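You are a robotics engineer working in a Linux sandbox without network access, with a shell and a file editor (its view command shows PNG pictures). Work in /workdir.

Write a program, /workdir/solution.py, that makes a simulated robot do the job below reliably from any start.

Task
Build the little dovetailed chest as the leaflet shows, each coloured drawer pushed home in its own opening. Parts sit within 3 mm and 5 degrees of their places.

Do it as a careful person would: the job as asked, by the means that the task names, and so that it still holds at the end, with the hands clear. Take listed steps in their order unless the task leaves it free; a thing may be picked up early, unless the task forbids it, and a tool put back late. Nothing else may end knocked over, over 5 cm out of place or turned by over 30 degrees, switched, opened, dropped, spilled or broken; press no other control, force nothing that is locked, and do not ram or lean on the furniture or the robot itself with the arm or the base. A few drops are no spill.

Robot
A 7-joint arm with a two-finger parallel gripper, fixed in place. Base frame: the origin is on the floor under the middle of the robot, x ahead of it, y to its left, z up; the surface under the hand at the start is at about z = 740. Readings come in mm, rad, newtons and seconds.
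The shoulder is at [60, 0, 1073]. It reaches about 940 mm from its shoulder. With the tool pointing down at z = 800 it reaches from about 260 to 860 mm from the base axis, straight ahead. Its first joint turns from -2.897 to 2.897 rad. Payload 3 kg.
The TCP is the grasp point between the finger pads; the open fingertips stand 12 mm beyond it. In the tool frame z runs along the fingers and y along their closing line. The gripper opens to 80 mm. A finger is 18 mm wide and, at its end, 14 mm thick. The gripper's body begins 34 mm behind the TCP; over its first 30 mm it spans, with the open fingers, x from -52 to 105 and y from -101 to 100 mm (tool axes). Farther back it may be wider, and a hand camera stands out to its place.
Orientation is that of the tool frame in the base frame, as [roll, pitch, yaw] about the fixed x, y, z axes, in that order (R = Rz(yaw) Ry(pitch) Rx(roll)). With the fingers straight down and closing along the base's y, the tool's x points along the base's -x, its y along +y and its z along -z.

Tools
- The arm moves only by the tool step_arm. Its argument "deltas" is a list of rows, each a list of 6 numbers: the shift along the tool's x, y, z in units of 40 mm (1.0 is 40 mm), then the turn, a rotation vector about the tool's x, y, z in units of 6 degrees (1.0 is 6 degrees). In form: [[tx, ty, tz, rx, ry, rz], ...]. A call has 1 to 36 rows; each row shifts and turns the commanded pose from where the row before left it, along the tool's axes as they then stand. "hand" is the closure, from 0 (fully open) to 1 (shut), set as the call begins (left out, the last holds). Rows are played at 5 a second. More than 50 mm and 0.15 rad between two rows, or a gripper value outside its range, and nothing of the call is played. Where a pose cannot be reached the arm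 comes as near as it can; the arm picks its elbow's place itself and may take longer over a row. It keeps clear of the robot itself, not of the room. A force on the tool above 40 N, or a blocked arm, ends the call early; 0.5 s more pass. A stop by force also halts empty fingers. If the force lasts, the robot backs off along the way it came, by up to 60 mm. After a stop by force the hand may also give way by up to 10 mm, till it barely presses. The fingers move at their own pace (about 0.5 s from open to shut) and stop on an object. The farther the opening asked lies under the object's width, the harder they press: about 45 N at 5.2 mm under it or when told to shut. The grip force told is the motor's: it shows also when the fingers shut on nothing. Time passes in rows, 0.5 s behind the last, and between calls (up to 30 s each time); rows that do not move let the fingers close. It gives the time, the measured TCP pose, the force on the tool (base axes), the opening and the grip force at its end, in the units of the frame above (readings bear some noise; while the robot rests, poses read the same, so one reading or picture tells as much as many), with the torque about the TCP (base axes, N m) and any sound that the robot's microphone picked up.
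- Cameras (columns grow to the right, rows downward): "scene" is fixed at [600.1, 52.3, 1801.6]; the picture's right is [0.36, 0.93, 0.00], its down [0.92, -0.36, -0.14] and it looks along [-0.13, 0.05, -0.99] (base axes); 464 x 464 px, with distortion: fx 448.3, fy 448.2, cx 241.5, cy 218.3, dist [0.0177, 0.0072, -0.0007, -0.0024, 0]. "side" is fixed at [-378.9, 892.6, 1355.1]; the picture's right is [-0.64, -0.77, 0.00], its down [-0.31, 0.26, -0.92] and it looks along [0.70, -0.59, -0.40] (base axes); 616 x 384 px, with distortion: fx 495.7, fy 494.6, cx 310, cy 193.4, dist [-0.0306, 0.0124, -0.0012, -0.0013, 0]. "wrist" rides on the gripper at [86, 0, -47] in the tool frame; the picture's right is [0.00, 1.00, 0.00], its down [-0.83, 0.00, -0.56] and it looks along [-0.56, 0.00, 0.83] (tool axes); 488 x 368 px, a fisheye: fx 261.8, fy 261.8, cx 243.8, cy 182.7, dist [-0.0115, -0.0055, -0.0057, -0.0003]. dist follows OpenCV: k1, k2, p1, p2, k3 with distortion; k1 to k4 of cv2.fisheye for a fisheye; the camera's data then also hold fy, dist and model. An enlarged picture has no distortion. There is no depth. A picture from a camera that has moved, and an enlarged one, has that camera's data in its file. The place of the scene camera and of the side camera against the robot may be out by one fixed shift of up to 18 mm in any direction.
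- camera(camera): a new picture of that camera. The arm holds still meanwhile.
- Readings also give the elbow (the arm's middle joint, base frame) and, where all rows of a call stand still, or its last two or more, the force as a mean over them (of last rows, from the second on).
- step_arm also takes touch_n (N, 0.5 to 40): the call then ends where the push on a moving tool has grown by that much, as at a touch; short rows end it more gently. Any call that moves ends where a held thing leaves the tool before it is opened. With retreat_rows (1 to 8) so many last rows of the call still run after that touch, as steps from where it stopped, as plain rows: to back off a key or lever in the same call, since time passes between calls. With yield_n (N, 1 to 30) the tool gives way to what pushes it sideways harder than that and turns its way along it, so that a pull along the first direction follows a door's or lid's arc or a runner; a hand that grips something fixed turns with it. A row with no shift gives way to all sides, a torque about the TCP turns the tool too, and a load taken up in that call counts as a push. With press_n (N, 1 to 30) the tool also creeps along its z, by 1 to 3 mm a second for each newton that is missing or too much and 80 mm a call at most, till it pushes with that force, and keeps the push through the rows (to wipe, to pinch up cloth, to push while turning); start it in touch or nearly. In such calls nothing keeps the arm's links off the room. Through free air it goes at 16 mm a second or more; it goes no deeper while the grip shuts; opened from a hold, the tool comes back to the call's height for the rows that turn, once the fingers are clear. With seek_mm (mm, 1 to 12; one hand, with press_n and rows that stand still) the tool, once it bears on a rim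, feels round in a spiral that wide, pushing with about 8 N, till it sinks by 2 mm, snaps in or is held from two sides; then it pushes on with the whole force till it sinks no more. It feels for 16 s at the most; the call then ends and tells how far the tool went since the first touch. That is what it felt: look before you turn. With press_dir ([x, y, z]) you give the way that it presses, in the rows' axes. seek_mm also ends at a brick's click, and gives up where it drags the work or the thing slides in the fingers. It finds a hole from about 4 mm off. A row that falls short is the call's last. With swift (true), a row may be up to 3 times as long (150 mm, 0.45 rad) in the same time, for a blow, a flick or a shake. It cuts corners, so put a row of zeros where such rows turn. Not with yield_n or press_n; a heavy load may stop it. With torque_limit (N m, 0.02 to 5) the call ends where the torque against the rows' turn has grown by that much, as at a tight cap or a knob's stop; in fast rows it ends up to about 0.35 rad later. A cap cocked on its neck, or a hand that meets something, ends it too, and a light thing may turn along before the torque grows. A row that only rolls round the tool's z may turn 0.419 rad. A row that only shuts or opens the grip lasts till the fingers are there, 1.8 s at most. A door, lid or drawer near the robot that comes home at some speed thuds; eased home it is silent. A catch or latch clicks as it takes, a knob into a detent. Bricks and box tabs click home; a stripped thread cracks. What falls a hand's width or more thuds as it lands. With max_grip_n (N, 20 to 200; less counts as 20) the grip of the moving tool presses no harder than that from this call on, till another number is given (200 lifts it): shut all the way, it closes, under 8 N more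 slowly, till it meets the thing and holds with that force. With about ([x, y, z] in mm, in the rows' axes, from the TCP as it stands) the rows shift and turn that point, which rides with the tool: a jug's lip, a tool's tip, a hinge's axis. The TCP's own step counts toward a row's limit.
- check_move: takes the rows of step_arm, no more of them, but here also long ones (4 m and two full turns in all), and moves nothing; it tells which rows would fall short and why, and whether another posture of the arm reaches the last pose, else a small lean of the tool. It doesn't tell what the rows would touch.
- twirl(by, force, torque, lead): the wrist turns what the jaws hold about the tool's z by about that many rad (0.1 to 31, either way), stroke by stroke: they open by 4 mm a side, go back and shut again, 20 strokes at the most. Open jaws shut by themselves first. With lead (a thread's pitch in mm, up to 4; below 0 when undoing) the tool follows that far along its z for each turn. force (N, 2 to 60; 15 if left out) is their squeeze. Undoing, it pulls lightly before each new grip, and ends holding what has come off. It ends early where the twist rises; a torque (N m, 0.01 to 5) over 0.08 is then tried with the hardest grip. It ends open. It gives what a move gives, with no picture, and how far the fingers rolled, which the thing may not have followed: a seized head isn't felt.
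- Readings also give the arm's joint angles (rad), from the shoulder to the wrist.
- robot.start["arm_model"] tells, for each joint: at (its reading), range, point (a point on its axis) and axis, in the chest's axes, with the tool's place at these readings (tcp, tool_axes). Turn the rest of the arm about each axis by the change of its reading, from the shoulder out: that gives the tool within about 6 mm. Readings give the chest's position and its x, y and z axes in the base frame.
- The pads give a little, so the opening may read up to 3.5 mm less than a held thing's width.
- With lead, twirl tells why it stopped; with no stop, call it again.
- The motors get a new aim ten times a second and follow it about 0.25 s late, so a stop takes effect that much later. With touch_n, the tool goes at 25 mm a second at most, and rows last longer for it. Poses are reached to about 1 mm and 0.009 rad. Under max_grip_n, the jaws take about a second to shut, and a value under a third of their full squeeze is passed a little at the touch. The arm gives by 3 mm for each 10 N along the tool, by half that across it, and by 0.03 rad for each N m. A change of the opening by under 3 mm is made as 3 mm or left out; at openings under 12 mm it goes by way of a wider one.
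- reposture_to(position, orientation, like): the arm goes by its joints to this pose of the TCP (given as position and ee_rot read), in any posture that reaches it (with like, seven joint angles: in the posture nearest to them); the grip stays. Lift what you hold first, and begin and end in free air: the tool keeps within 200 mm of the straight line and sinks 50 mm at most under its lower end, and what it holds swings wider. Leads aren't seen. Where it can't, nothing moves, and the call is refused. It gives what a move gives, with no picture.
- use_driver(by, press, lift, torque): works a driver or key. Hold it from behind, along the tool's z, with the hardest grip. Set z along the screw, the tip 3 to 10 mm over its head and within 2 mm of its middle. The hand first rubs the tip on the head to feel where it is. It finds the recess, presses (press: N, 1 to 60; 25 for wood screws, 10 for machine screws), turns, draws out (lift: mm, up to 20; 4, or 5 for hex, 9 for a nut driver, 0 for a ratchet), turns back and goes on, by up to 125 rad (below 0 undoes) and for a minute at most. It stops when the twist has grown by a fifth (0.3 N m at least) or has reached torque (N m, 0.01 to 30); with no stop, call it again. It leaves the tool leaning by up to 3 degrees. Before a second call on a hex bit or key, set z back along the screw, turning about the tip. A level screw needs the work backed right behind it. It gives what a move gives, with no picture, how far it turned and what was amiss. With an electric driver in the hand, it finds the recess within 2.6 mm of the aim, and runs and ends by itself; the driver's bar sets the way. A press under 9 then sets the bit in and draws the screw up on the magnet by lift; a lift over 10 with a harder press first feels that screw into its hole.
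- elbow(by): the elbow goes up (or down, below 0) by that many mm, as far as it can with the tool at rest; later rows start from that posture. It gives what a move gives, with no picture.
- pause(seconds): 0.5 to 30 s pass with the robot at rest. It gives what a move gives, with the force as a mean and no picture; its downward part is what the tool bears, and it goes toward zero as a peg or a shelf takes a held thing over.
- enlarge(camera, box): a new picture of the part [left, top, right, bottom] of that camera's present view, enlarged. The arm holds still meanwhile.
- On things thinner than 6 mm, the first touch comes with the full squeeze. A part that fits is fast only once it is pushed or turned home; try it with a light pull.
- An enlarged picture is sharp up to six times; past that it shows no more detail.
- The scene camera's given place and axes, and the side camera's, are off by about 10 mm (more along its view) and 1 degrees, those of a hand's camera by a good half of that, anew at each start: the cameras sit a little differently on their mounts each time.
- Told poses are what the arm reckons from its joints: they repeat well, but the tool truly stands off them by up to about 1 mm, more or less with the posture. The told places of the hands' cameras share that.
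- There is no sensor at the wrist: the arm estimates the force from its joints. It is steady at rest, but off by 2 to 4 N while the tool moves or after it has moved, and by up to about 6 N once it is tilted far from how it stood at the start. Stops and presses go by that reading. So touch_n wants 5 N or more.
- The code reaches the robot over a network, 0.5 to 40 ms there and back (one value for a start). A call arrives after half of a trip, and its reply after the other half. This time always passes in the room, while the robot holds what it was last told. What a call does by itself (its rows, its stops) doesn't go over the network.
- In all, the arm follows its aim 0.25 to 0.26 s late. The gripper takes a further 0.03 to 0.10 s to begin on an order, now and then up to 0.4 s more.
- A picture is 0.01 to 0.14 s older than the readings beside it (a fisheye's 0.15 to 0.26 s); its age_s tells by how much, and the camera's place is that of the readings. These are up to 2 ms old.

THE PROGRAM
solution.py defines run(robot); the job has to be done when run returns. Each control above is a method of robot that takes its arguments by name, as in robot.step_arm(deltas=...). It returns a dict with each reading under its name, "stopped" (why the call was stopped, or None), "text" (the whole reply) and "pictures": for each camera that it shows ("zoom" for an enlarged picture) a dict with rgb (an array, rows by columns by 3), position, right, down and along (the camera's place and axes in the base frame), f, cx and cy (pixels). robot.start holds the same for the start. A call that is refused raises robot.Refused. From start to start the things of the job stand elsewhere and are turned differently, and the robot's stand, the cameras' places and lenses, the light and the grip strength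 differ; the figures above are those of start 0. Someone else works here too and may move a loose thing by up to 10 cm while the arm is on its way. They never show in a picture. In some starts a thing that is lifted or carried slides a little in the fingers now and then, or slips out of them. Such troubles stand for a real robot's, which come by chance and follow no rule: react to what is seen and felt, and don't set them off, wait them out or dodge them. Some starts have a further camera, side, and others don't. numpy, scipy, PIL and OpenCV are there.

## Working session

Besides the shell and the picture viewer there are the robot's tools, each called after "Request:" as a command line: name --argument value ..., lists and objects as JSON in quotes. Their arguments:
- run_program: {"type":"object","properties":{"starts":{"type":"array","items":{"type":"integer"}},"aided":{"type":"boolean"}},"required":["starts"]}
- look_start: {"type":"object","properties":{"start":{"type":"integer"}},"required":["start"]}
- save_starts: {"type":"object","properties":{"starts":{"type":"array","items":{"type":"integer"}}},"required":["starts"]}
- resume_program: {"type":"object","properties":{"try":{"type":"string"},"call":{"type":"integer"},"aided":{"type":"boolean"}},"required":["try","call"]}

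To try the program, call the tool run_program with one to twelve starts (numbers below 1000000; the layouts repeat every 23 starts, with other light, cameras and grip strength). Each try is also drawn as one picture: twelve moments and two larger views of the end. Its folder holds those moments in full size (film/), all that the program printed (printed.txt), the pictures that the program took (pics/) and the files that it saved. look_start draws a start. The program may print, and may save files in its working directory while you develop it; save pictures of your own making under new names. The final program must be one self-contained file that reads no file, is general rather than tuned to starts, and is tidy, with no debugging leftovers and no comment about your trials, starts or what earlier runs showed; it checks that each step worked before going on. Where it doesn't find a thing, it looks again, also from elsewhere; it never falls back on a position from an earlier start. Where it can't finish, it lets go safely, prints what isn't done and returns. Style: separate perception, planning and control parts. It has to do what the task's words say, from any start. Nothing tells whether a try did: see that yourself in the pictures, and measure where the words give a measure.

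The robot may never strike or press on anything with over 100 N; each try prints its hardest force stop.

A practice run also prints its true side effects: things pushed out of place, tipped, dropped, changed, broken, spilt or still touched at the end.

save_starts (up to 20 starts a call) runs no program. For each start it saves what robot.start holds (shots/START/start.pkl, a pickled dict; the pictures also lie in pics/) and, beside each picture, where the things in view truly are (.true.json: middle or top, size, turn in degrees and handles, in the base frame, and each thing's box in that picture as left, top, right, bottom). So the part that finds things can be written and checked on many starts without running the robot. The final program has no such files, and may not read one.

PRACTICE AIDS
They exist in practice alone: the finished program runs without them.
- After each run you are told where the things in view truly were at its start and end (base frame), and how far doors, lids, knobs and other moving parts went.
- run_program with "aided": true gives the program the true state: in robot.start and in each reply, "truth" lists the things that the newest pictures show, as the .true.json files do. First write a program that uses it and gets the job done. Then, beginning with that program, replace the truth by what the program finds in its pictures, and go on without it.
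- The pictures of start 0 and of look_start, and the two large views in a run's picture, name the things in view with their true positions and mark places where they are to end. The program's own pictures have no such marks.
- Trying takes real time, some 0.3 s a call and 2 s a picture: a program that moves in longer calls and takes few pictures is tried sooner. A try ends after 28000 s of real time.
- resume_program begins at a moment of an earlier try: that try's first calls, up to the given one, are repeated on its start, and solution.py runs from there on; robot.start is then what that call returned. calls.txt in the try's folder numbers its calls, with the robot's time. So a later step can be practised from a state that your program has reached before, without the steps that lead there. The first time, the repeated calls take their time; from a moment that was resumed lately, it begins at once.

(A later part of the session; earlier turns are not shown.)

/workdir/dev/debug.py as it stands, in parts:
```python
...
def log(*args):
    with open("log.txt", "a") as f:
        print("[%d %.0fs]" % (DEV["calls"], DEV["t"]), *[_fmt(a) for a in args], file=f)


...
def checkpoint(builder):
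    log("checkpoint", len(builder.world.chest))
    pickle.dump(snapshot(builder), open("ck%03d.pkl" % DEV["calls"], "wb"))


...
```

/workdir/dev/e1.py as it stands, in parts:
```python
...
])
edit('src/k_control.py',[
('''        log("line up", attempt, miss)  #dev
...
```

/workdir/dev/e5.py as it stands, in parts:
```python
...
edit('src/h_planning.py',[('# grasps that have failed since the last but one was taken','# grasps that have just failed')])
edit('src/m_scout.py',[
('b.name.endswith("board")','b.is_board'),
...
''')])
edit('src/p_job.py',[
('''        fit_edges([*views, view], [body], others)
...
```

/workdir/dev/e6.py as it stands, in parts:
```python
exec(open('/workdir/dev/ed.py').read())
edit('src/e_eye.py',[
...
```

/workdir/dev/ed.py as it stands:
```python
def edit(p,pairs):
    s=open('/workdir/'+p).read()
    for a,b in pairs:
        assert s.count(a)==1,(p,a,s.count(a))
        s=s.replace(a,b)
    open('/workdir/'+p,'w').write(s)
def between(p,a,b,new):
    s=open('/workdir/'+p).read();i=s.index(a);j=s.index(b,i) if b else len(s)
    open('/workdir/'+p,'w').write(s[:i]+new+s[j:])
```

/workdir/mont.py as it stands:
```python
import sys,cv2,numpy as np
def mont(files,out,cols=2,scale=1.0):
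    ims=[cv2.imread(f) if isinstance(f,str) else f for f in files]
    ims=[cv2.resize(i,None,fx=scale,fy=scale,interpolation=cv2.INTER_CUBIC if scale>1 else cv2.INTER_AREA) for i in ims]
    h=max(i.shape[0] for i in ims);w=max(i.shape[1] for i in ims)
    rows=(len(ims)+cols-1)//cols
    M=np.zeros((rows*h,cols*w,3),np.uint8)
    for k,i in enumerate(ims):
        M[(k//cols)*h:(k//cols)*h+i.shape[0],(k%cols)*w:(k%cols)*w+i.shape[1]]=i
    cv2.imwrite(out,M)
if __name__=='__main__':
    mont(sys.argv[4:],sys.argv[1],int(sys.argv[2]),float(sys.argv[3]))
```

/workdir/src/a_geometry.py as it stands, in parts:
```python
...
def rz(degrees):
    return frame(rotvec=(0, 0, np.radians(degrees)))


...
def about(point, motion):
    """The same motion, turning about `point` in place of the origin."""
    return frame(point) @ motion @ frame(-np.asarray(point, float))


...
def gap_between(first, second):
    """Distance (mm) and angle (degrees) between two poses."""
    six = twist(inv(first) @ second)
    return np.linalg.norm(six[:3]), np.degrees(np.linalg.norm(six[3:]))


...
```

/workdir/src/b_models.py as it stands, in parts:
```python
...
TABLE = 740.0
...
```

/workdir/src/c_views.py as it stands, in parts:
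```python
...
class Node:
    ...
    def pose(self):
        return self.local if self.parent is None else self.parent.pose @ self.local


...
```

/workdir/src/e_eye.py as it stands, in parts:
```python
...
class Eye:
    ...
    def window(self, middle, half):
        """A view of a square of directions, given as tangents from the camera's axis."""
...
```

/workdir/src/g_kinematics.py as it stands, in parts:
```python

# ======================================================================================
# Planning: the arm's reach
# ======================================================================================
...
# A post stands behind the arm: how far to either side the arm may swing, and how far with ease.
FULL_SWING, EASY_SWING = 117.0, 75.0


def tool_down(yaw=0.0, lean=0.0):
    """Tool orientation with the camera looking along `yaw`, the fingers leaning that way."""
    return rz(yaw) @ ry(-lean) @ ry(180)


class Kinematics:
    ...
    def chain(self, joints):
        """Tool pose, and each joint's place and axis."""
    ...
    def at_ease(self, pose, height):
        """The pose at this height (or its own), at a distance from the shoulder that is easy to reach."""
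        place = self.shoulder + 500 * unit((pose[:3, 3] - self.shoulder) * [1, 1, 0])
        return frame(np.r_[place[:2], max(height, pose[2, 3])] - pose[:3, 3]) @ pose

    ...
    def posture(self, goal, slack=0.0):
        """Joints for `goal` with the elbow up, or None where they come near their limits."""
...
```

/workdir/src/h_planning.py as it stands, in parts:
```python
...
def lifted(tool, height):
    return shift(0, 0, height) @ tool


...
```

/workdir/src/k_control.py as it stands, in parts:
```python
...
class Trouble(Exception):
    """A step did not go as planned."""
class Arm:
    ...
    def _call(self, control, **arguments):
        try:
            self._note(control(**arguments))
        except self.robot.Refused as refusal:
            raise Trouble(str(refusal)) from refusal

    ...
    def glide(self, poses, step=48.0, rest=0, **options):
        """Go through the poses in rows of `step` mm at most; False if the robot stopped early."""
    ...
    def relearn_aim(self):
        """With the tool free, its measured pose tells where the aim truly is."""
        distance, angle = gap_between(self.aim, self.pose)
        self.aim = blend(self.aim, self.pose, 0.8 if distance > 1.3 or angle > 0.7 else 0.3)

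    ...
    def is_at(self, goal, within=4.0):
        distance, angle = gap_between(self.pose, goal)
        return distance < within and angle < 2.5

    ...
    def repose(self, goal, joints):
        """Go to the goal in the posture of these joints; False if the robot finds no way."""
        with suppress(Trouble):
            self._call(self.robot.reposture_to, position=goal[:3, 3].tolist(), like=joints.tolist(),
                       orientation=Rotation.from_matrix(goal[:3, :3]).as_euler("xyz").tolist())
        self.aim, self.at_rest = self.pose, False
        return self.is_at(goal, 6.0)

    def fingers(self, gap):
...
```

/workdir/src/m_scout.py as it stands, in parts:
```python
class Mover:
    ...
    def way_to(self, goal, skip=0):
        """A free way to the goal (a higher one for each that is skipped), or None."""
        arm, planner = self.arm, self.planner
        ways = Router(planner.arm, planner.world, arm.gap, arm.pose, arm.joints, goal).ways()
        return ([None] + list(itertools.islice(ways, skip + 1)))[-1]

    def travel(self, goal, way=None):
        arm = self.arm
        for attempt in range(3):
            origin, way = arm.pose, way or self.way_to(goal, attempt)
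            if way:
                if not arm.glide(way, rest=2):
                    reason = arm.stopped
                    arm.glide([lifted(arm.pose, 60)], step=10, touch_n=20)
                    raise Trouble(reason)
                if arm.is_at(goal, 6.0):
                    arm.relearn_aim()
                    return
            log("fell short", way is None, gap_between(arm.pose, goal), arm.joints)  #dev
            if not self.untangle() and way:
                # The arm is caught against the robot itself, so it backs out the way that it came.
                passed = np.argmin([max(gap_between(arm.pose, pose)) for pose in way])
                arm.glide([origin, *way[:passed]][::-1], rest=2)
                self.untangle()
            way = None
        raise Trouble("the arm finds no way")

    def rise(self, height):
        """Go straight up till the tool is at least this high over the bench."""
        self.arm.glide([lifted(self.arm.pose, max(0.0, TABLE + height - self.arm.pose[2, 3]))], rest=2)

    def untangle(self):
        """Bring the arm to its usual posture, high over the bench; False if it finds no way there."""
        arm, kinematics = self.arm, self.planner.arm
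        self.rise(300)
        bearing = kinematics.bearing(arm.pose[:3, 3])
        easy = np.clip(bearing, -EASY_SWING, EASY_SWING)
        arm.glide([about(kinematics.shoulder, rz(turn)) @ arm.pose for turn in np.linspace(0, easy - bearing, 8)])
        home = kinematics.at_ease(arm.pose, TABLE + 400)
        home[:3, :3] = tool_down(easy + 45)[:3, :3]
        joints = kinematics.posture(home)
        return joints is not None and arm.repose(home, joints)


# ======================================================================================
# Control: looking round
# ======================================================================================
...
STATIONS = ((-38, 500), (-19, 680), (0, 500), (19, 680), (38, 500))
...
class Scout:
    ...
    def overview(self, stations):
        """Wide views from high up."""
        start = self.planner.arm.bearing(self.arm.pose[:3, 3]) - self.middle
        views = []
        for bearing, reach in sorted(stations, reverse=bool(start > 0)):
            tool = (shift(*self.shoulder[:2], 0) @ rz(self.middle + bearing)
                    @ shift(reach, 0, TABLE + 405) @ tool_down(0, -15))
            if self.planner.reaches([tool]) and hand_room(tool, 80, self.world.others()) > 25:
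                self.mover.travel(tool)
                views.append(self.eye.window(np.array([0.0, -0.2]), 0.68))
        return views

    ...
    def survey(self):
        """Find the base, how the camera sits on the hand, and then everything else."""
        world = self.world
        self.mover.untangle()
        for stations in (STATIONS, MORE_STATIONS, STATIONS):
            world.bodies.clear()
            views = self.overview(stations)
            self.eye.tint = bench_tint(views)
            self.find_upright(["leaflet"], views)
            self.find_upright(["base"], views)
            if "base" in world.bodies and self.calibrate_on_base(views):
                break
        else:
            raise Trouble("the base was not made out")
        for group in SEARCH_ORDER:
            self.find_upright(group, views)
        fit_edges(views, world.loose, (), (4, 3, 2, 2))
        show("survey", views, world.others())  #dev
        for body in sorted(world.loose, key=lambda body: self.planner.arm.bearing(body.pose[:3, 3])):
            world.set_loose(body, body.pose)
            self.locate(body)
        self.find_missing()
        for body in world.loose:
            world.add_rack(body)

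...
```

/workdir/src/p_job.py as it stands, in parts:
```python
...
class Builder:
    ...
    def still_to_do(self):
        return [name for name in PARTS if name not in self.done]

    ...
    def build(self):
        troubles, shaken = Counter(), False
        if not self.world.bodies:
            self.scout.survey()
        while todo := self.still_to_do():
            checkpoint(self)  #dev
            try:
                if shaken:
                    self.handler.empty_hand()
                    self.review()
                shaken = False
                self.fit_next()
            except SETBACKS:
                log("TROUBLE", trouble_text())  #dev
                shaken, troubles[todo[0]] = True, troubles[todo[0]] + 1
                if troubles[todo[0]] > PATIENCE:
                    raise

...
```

```bash
cd /workdir && python3 - <<'E'
exec(open('dev/ed.py').read())
between('src/m_scout.py','    def travel(self, goal','# ======================================================================================\n# Control: looking round','''    def travel(self, goal, way=None):
        arm = self.arm
        for attempt in range(3):
            way = way or self.way_to(goal, attempt)
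            if way:
                if not arm.glide(way, rest=2):
                    reason = arm.stopped
                    arm.glide([lifted(arm.pose, 60)], step=10, touch_n=20)
                    raise Trouble(reason)
                if arm.is_at(goal, 6.0):
                    arm.relearn_aim()
                    return
            log("fell short", way is None, gap_between(arm.pose, goal), arm.joints)  #dev
            way = None
            self.untangle()
        raise Trouble("the arm finds no way")

    def rise(self, height):
        """Go straight up till the tool is at least this high over the bench."""
        self.arm.glide([lifted(self.arm.pose, max(0.0, TABLE + height - self.arm.pose[2, 3]))], rest=2)

    def untangle(self):
        """Bring the arm back to its usual posture, high over the bench."""
        kinematics = self.planner.arm
        self.rise(300)
        home = kinematics.at_ease(self.arm.pose, TABLE + 400)
        home[:3, :3], home[2, 3] = tool_down(kinematics.bearing(home[:3, 3]) + 45)[:3, :3], TABLE + 400
        with suppress(Trouble):
            self.arm.repose(home, kinematics.posture(home))

    def swing_to(self, bearing):
        """Turn the whole arm about its shoulder; False if it falls short."""
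        arm, kinematics = self.arm, self.planner.arm
        turns = np.linspace(0, bearing - kinematics.bearing(arm.pose[:3, 3]), 10)
        way = [about(kinematics.shoulder, rz(turn)) @ arm.pose for turn in turns]
        return arm.glide(way) and arm.is_at(way[-1], 6.0)

    def get_ready(self):
        """Bring the arm from however it stands to its usual posture, well in front of the post."""
        arm, kinematics = self.arm, self.planner.arm
        self.rise(360)
        bearing = kinematics.bearing(arm.pose[:3, 3])
        side = np.sign(bearing)
        if abs(bearing) > EASY_SWING and not self.swing_to(side * EASY_SWING):
            # The forearm is hooked behind the post: go back round it, and pass it with the arm folded.
            arm.glide([kinematics.at_ease(arm.pose, TABLE + 450)])
            self.swing_to(side * 185)
            for swing in (160, 60):
                joints = np.r_[np.radians(side * swing), FOLDED]
                arm.repose(kinematics.chain(joints)[0], joints)
        self.untangle()


''')
edit('src/m_scout.py',[('''        self.mover.untangle()
        for stations in (STATIONS, MORE''','''        self.mover.get_ready()
        for stations in (STATIONS, MORE'''),
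('''                self.mover.travel(tool)
                views.append(self.eye.window(np.array([0.0, -0.2]), 0.68))
''','''                with suppress(Trouble):
                    self.mover.travel(tool)
                    views.append(self.eye.window(np.array([0.0, -0.2]), 0.68))
''')])
edit('src/k_control.py',[
('''        """Go to the goal in the posture of these joints; False if the robot finds no way."""
        with suppress(Trouble):
            self._call(self.robot.reposture_to, position=goal[:3, 3].tolist(), like=joints.tolist(),
                       orientation=Rotation.from_matrix(goal[:3, :3]).as_euler("xyz").tolist())
        self.aim, self.at_rest = self.pose, False
        return self.is_at(goal, 6.0)
''','''        self._call(self.robot.reposture_to, position=goal[:3, 3].tolist(), like=joints.tolist(),
                   orientation=Rotation.from_matrix(goal[:3, :3]).as_euler("xyz").tolist())
        self.aim, self.at_rest = self.pose, False
''')])
edit('src/g_kinematics.py',[('''FULL_SWING, EASY_SWING = 117.0, 75.0
''','''FULL_SWING, EASY_SWING = 117.0, 85.0
# The joints after the first, with the wrist drawn in over the shoulder.
FOLDED = (-0.9, 0.0, 1.7, 0.0, 2.34, 0.0)
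''')])
edit('src/p_job.py',[('''        troubles, shaken = Counter(), False
        if not self.world.bodies:
            self.scout.survey()
        while todo := self.still_to_do():
            checkpoint(self)  #dev
            try:
                if shaken:
''','''        troubles, shaken = Counter(), False
        while todo := self.still_to_do():
            try:
                if not self.world.racks:
                    self.scout.survey()
                checkpoint(self)  #dev
                if shaken:
''')])
E
grep -n "racks" src/*.py; awk -F'[[ ]' '$2>=225 && $2<=356' runs/049_start50014/log.txt | grep -v "line up" | cut -c1-190
```

```text
src/e_eye.py:29:        self.bodies, self.racks, self.last_seen = {}, [], {name: [] for name in PARTS}
src/e_eye.py:53:        return [b for b in (*self.bodies.values(), *self.racks) if b not in bodies and not b.held]
src/e_eye.py:89:            self.racks.append(Body("rack", RACKS[body.shape], pose))
src/e_eye.py:93:        self.racks.append(Body("rack", SNAG, shift(*pose[:2, 3], TABLE)))
src/p_job.py:484:                if not self.world.racks:
[226 404s] watch 0.71 0.82 [ 422.81  606.75  753.4  -110.58] [ 0.01  0.05  0.04  0.03 -0.06 -0.08]
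[226 404s] entered [7.49 7.12]
[226 404s] slide 74.50 [-0.9 -0.1 -0.7]
[229 409s] follow chest 0.50 0.56
[229 409s] watch 0.56 0.83 [ 424.28  605.9   753.77 -110.63] [ 0.07  0.06  0.02  0.01  0.02 -0.1 ]
[229 409s] slide 43.04 [-4.6  3.   0. ]
[232 414s] follow chest 0.20 0.49
[232 414s] watch 0.49 0.81 [ 429.8   605.38  753.19 -113.82] [ 0.27  0.02 -0.04  0.08  0.51 -0.03]
[232 414s] slide 15.94 [-6.7  2.2  3. ]
[235 418s] follow chest 0.31 0.53
[235 418s] watch 0.53 0.82 [ 433.03  603.25  752.99 -112.26] [ 0.22  0.01  0.14  0.16  0.48 -0.02]
[235 418s] slide 2.94 [-0.4 -0.9 -3.2]
[238 421s] watch 0.50 0.82 [ 433.18  603.19  753.11 -112.31] [ 0.3  -0.    0.04  0.1   0.43 -0.01]
[238 421s] slide -0.65 [-0.6  0.2 -1.8]
[242 426s] watch 0.71 0 [ 433.12  603.18  752.99 -112.33] 
[242 426s]   gone? shelf 0.86 690.56
[242 426s] inspect shelf [ 0.84 -0.04 -0.17  0.07  0.11  0.27]
[246 433s] check chest 0.70 [ 433.54  603.16  753.02    0.09   -0.01 -112.26]
[246 433s]   follow part right side 0.21 0.81 [ 8.59  0.17  0.21 -0.07 10.04 -0.07]
[246 433s]   gone? right side 0.81 733.76
[246 433s]   gone? left side 0.88 577.65
[246 433s]   gone? shelf 0.85 799.03
[246 433s]   gone? divider 0.82 93.33
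[246 433s]   gone? back 0.76 209.05
[246 433s] checkpoint 6
[250 438s] watch 0.82 0 [ 433.69  603.17  753.13 -111.94] 
[250 438s]   gone? right side 0.81 845.21
[250 438s] inspect right side [ 8.82  0.    0.16  0.08 10.08 -0.28]
[253 442s] watch 0.83 0 [ 433.24  603.26  752.98 -112.24] 
[256 445s] grip right side 11.90 [-0.5 -0.7  0.8]
[259 446s] watch 0.76 0.86 [ 433.18  603.2   753.14 -112.46] [ 0.32  0.05 -0.62 -0.27 -0.03 -0.07]
[262 449s]   slide? 10.26 10.26 [ 0.44  0.07 -0.56 -0.26  0.16 -0.12]
[262 449s] watch 0.60 0.83 [ 433.07  603.11  753.06 -112.58] [ 0.39  0.06 -0.51 -0.25  0.19 -0.1 ]
[262 449s] slide 2.28 [-1.8 -1.3 -0.4]
[265 452s] watch 0.62 0.84 [ 433.08  602.93  753.07 -112.56] [ 0.3   0.06 -0.7  -0.04 -0.26 -0.11]
[265 452s] slide 0.59 [-0.5 -1.5  4.7]
[271 458s] watch 0.64 0 [ 433.39  602.99  753.28 -112.12] 
[271 458s]   gone? right side 0.84 591.98
[271 458s] inspect right side [ 0.33 -0.07  0.19  0.16 -0.3  -0.2 ]
[271 458s] checkpoint 6
[273 462s] locate top (0.89) [271.63 718.59 769.2    0.02  -0.11  48.37]
[273 462s] grasp top 0.00 [0.  0.  9.5] 0.00
[276 466s] hover top 0.89 (0.20 0.06)
[279 470s] grip top 13.90 [ 0.  -1.9  0. ]
[283 479s]   slide? 17.34 17.34 [ 0.08  0.05  0.09  0.08  0.13 -0.07]
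[283 479s] follow chest 0.42 0.48
[283 479s] watch 0.48 0.89 [ 436.63  610.27  752.95 -111.92] [ 0.08  0.05  0.08  0.08  0.11 -0.07]
[288 484s]   slide? 17.33 17.38 [ 0.08  0.05  0.12  0.06  0.12 -0.08]
[288 484s] follow chest 0.44 0.51
[288 484s] watch 0.51 0.89 [ 433.69  603.21  752.73 -112.59] [ 0.08  0.05  0.11  0.05  0.11 -0.08]
[290 490s] probe (0 0) 2.70 [-0.33  0.04 -2.18 -0.33  0.11 -3.32] [-0.22  0.01  3.2 ]
[291 507s] STOPPED step_arm stopped in row 3: it sank and bears again, or is held from two sides; the commanded pose is now the measured one (-0.10 -0.90 -1.10)
[294 508s] follow chest 0.17 0.26
[294 508s] watch 0.26 0.51 [ 416.22  580.84  753.07 -113.91] [ 0.04  0.15 -0.08 -0.03  2.05 -0.04]
[294 508s] TROUBLE the chest does not look as it should
[294 508s] checkpoint 6
[298 519s]   slide? 12.09 14.69 [ 0.18  0.05 -0.4  -0.03  3.37 -0.09]
[298 519s] set down [ 0.18  0.05 -0.4  -0.03  3.37 -0.09]
[301 523s] landed [-1.9  0.4  2.7] [-0.05  0.43 -0.4   0.07 -0.07  0.2 ]
[308 537s] follow chest 0.19 0.65
[308 537s] check chest 0.65 [ 432.62  603.11  752.91    0.04   -0.01 -112.67]
[308 537s]   gone? right side 0.85 609.66
[308 537s]   follow part left side 0.19 0.58 [ 10.47   0.25   0.62   0.71 -10.45  -2.18]
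[308 537s]   gone? left side 0.57 532.25
[308 537s]   follow part shelf 0.55 0.84 [-6.15  0.16 -0.63 -0.03  1.1  -0.25]
[308 537s]   gone? shelf 0.81 806.37
[308 537s]   gone? divider 0.81 94.24
[308 537s]   gone? back 0.84 156.89
[312 544s] follow chest 0.70 0.80
[312 544s] watch 0.80 0 [ 433.33  603.14  753.05 -112.37] 
[312 544s]   gone? left side 0.80 784.27
[312 544s] inspect left side [  9.09   0.51   0.18   0.06 -10.41   0.06]
[316 547s] watch 0.79 0 [ 433.68  603.3   752.86 -112.15] 
[316 547s]   gone? left side 0.81 783.27
[316 547s] inspect left side [  8.64   0.71  -0.04   0.06 -10.45   0.52]
[320 549s] watch 0.78 0 [ 433.86  603.33  752.89 -112.02] 
[320 549s]   gone? left side 0.81 774.29
[320 549s] inspect left side [  8.36   0.84  -0.15   0.11 -10.44   0.64]
[324 551s] watch 0.78 0 [ 433.97  603.41  752.83 -111.97] 
[324 551s]   gone? left side 0.82 774.40
[324 551s] inspect left side [  8.27   0.89  -0.16   0.12 -10.45   0.7 ]
[328 554s] watch 0.78 0 [ 433.78  603.53  752.69 -111.95] 
[328 554s]   gone? left side 0.81 775.12
[328 554s] inspect left side [  8.25   0.97  -0.08   0.12 -10.49   0.71]
[328 554s] TROUBLE the left side is not home
[328 554s] checkpoint 6
[336 564s] check chest 0.80 [ 433.6   603.81  752.82    0.09   -0.1  -112.55]
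[336 564s]   gone? right side 0.87 542.84
[336 564s]   gone? left side 0.85 724.05
[336 564s]   gone? shelf 0.81 857.48
[336 564s]   gone? divider 0.83 92.69
[336 564s]   gone? back 0.85 315.67
[340 568s] watch 0.79 0 [ 433.78  603.71  752.71 -112.  ] 
[340 568s]   gone? left side 0.81 687.48
[340 568s] inspect left side [  8.32   0.63  -0.24   0.2  -10.48   0.57]
[344 570s] watch 0.79 0 [ 433.96  603.58  752.79 -111.97] 
[344 570s]   gone? left side 0.81 689.49
[344 570s] inspect left side [  8.35   0.73  -0.18   0.1  -10.52   0.68]
[348 572s] watch 0.78 0 [ 433.9   603.64  752.79 -111.93] 
[348 572s]   gone? left side 0.81 687.24
[348 572s] inspect left side [  8.25   0.82  -0.14   0.13 -10.5    0.71]
[352 576s] watch 0.78 0 [ 433.83  603.67  752.81 -111.93] 
[352 576s]   gone? left side 0.81 687.37
[352 576s] inspect left side [  8.22   0.87  -0.1    0.15 -10.52   0.72]
[356 579s] watch 0.78 0 [ 433.82  603.69  752.82 -111.9 ] 
[356 579s]   gone? left side 0.81 686.96
[356 579s] inspect left side [  8.2    0.91  -0.09   0.15 -10.51   0.75]
[356 579s] TROUBLE the left side is not home
[356 579s] checkpoint 6
```

```bash
cd /workdir && awk -F'[[ ]' '$2>=140 && $2<=226' runs/049_start50014/log.txt | grep -v "line up\|gone\|slide?" | cut -c1-170; ls runs/049_start50014/o2[0-4]*; python3 mont.py v/m.png 2 0.55 runs/049_start50014/o22[2-9]*.jpg runs/049_start50014/o23[2-8]*.jpg
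```

```text
[141 286s] watch 0.82 0.86 [ 421.08  608.27  753.07 -110.49] [ 0.33  0.1   0.14 -0.04 -0.08 -0.13]
[149 294s] probe (0 0) -0.10 [-0.35  0.55 -5.51 -0.35  0.25 -5.75] [1.97 1.59 1.5 ]
[151 294s] watch 0.83 0.89 [ 421.08  607.97  752.89 -110.52] [ 0.34  0.03  0.1  -0.   -0.13 -0.06]
[151 294s] entered [2.92 2.99]
[151 294s] slide 77.05 [ 0.8 -2.4  1.5]
[154 297s] watch 0.82 0.80 [ 421.18  608.11  753.03 -110.5 ] [ 0.26  0.04  0.12 -0.19 -0.19 -0.04]
[154 297s] slide 41.26 [ 0.1  0.1 -0.1]
[157 300s] watch 0.80 0.85 [ 421.34  607.98  753.3  -110.6 ] [ 0.32 -0.02  0.09  0.04 -0.18 -0.04]
[157 300s] slide 6.12 [ 1.9 -0.8 -0.8]
[160 302s] watch 0.79 0.65 [ 421.11  608.09  753.22 -110.75] [ 0.23 -0.01  0.11 -0.01 -0.18 -0.05]
[160 302s] slide 0.13 [ 1.7 -1.6  1.8]
[164 305s] watch 0.83 0 [ 421.23  608.    753.16 -110.62] 
[164 305s] inspect back [ 0.28 -0.5  -0.09 -0.3  -0.66 -0.  ]
[164 305s] checkpoint 4
[166 308s] locate divider (0.76) [177.46 601.95 771.74  -0.08   0.21 138.39]
[166 308s] grasp divider 4.90 [  0. -41.  11.] 37.00
[170 320s] hover divider 0.89 (0.29 0.05)
[173 325s] grip divider 5.50 [ 0.9  0.6 -1. ]
[177 332s] watch 0.83 0.88 [ 421.28  607.86  753.24 -110.54] [-0.24  0.11 -0.25  0.21  0.04  0.06]
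[182 336s] watch 0.85 0.90 [ 421.67  607.43  753.29 -110.63] [-0.21  0.08 -0.24  0.25  0.05 -0.01]
[184 339s] probe (0 0) -0.20 [-0.07 -0.38 -5.15  0.01 -0.38 -4.91] [-1.8  -1.75  1.9 ]
[186 339s] watch 0.84 0.87 [ 421.87  607.56  753.45 -110.55] [-0.23  0.08 -0.25  0.22  0.05 -0.01]
[186 339s] entered [2.88 2.67]
[186 339s] slide 1.83 [-1.   2.3  1.9]
[189 341s] watch 0.84 0.91 [ 421.99  607.45  753.35 -110.53] [-0.24  0.08 -0.24  0.19  0.04  0.1 ]
[189 341s] slide 0.84 [-2.4  2.6  4.3]
[193 344s] watch 0.86 0 [ 422.15  607.59  753.14 -110.53] 
[193 344s] inspect divider [ 0.11 -0.02  1.08  1.6  -0.15 -0.07]
[198 358s] check chest 0.80 [ 422.39  607.4   753.19    0.08   -0.07 -110.56]
[198 358s] checkpoint 5
[200 362s] locate shelf (0.87) [ 66.89 660.69 772.    -0.18   0.   135.05]
[200 362s] grasp shelf 0.00 [0. 0. 8.] 0.00
[203 370s] hover shelf 0.84 (0.51 0.17)
[206 374s] grip shelf 6.10 [-1.1  0.5  0.5]
[211 388s] watch 0.74 0.81 [ 422.59  606.41  753.46 -110.88] [ 0.05  0.06 -0.03 -0.02 -0.03 -0.09]
[216 394s] watch 0.71 0.81 [ 422.96  606.75  753.44 -110.68] [-0.    0.05  0.01 -0.01 -0.07 -0.08]
[224 404s] probe (0 0) -0.58 [ 0.5   9.71 -0.38  0.5   9.53 -0.34] [ 0.41 -0.81 -0.7 ]
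[226 404s] watch 0.71 0.82 [ 422.81  606.75  753.4  -110.58] [ 0.01  0.05  0.04  0.03 -0.06 -0.08]
[226 404s] entered [7.49 7.12]
[226 404s] slide 74.50 [-0.9 -0.1 -0.7]
runs/049_start50014/o200_locate_shelf.jpg
runs/049_start50014/o203_hover_shelf.jpg
runs/049_start50014/o211_watch.jpg
runs/049_start50014/o216_watch.jpg
runs/049_start50014/o226_watch.jpg
runs/049_start50014/o229_watch.jpg
runs/049_start50014/o232_watch.jpg
runs/049_start50014/o235_watch.jpg
runs/049_start50014/o238_watch.jpg
runs/049_start50014/o242_watch.jpg
runs/049_start50014/o246_chest.jpg
```

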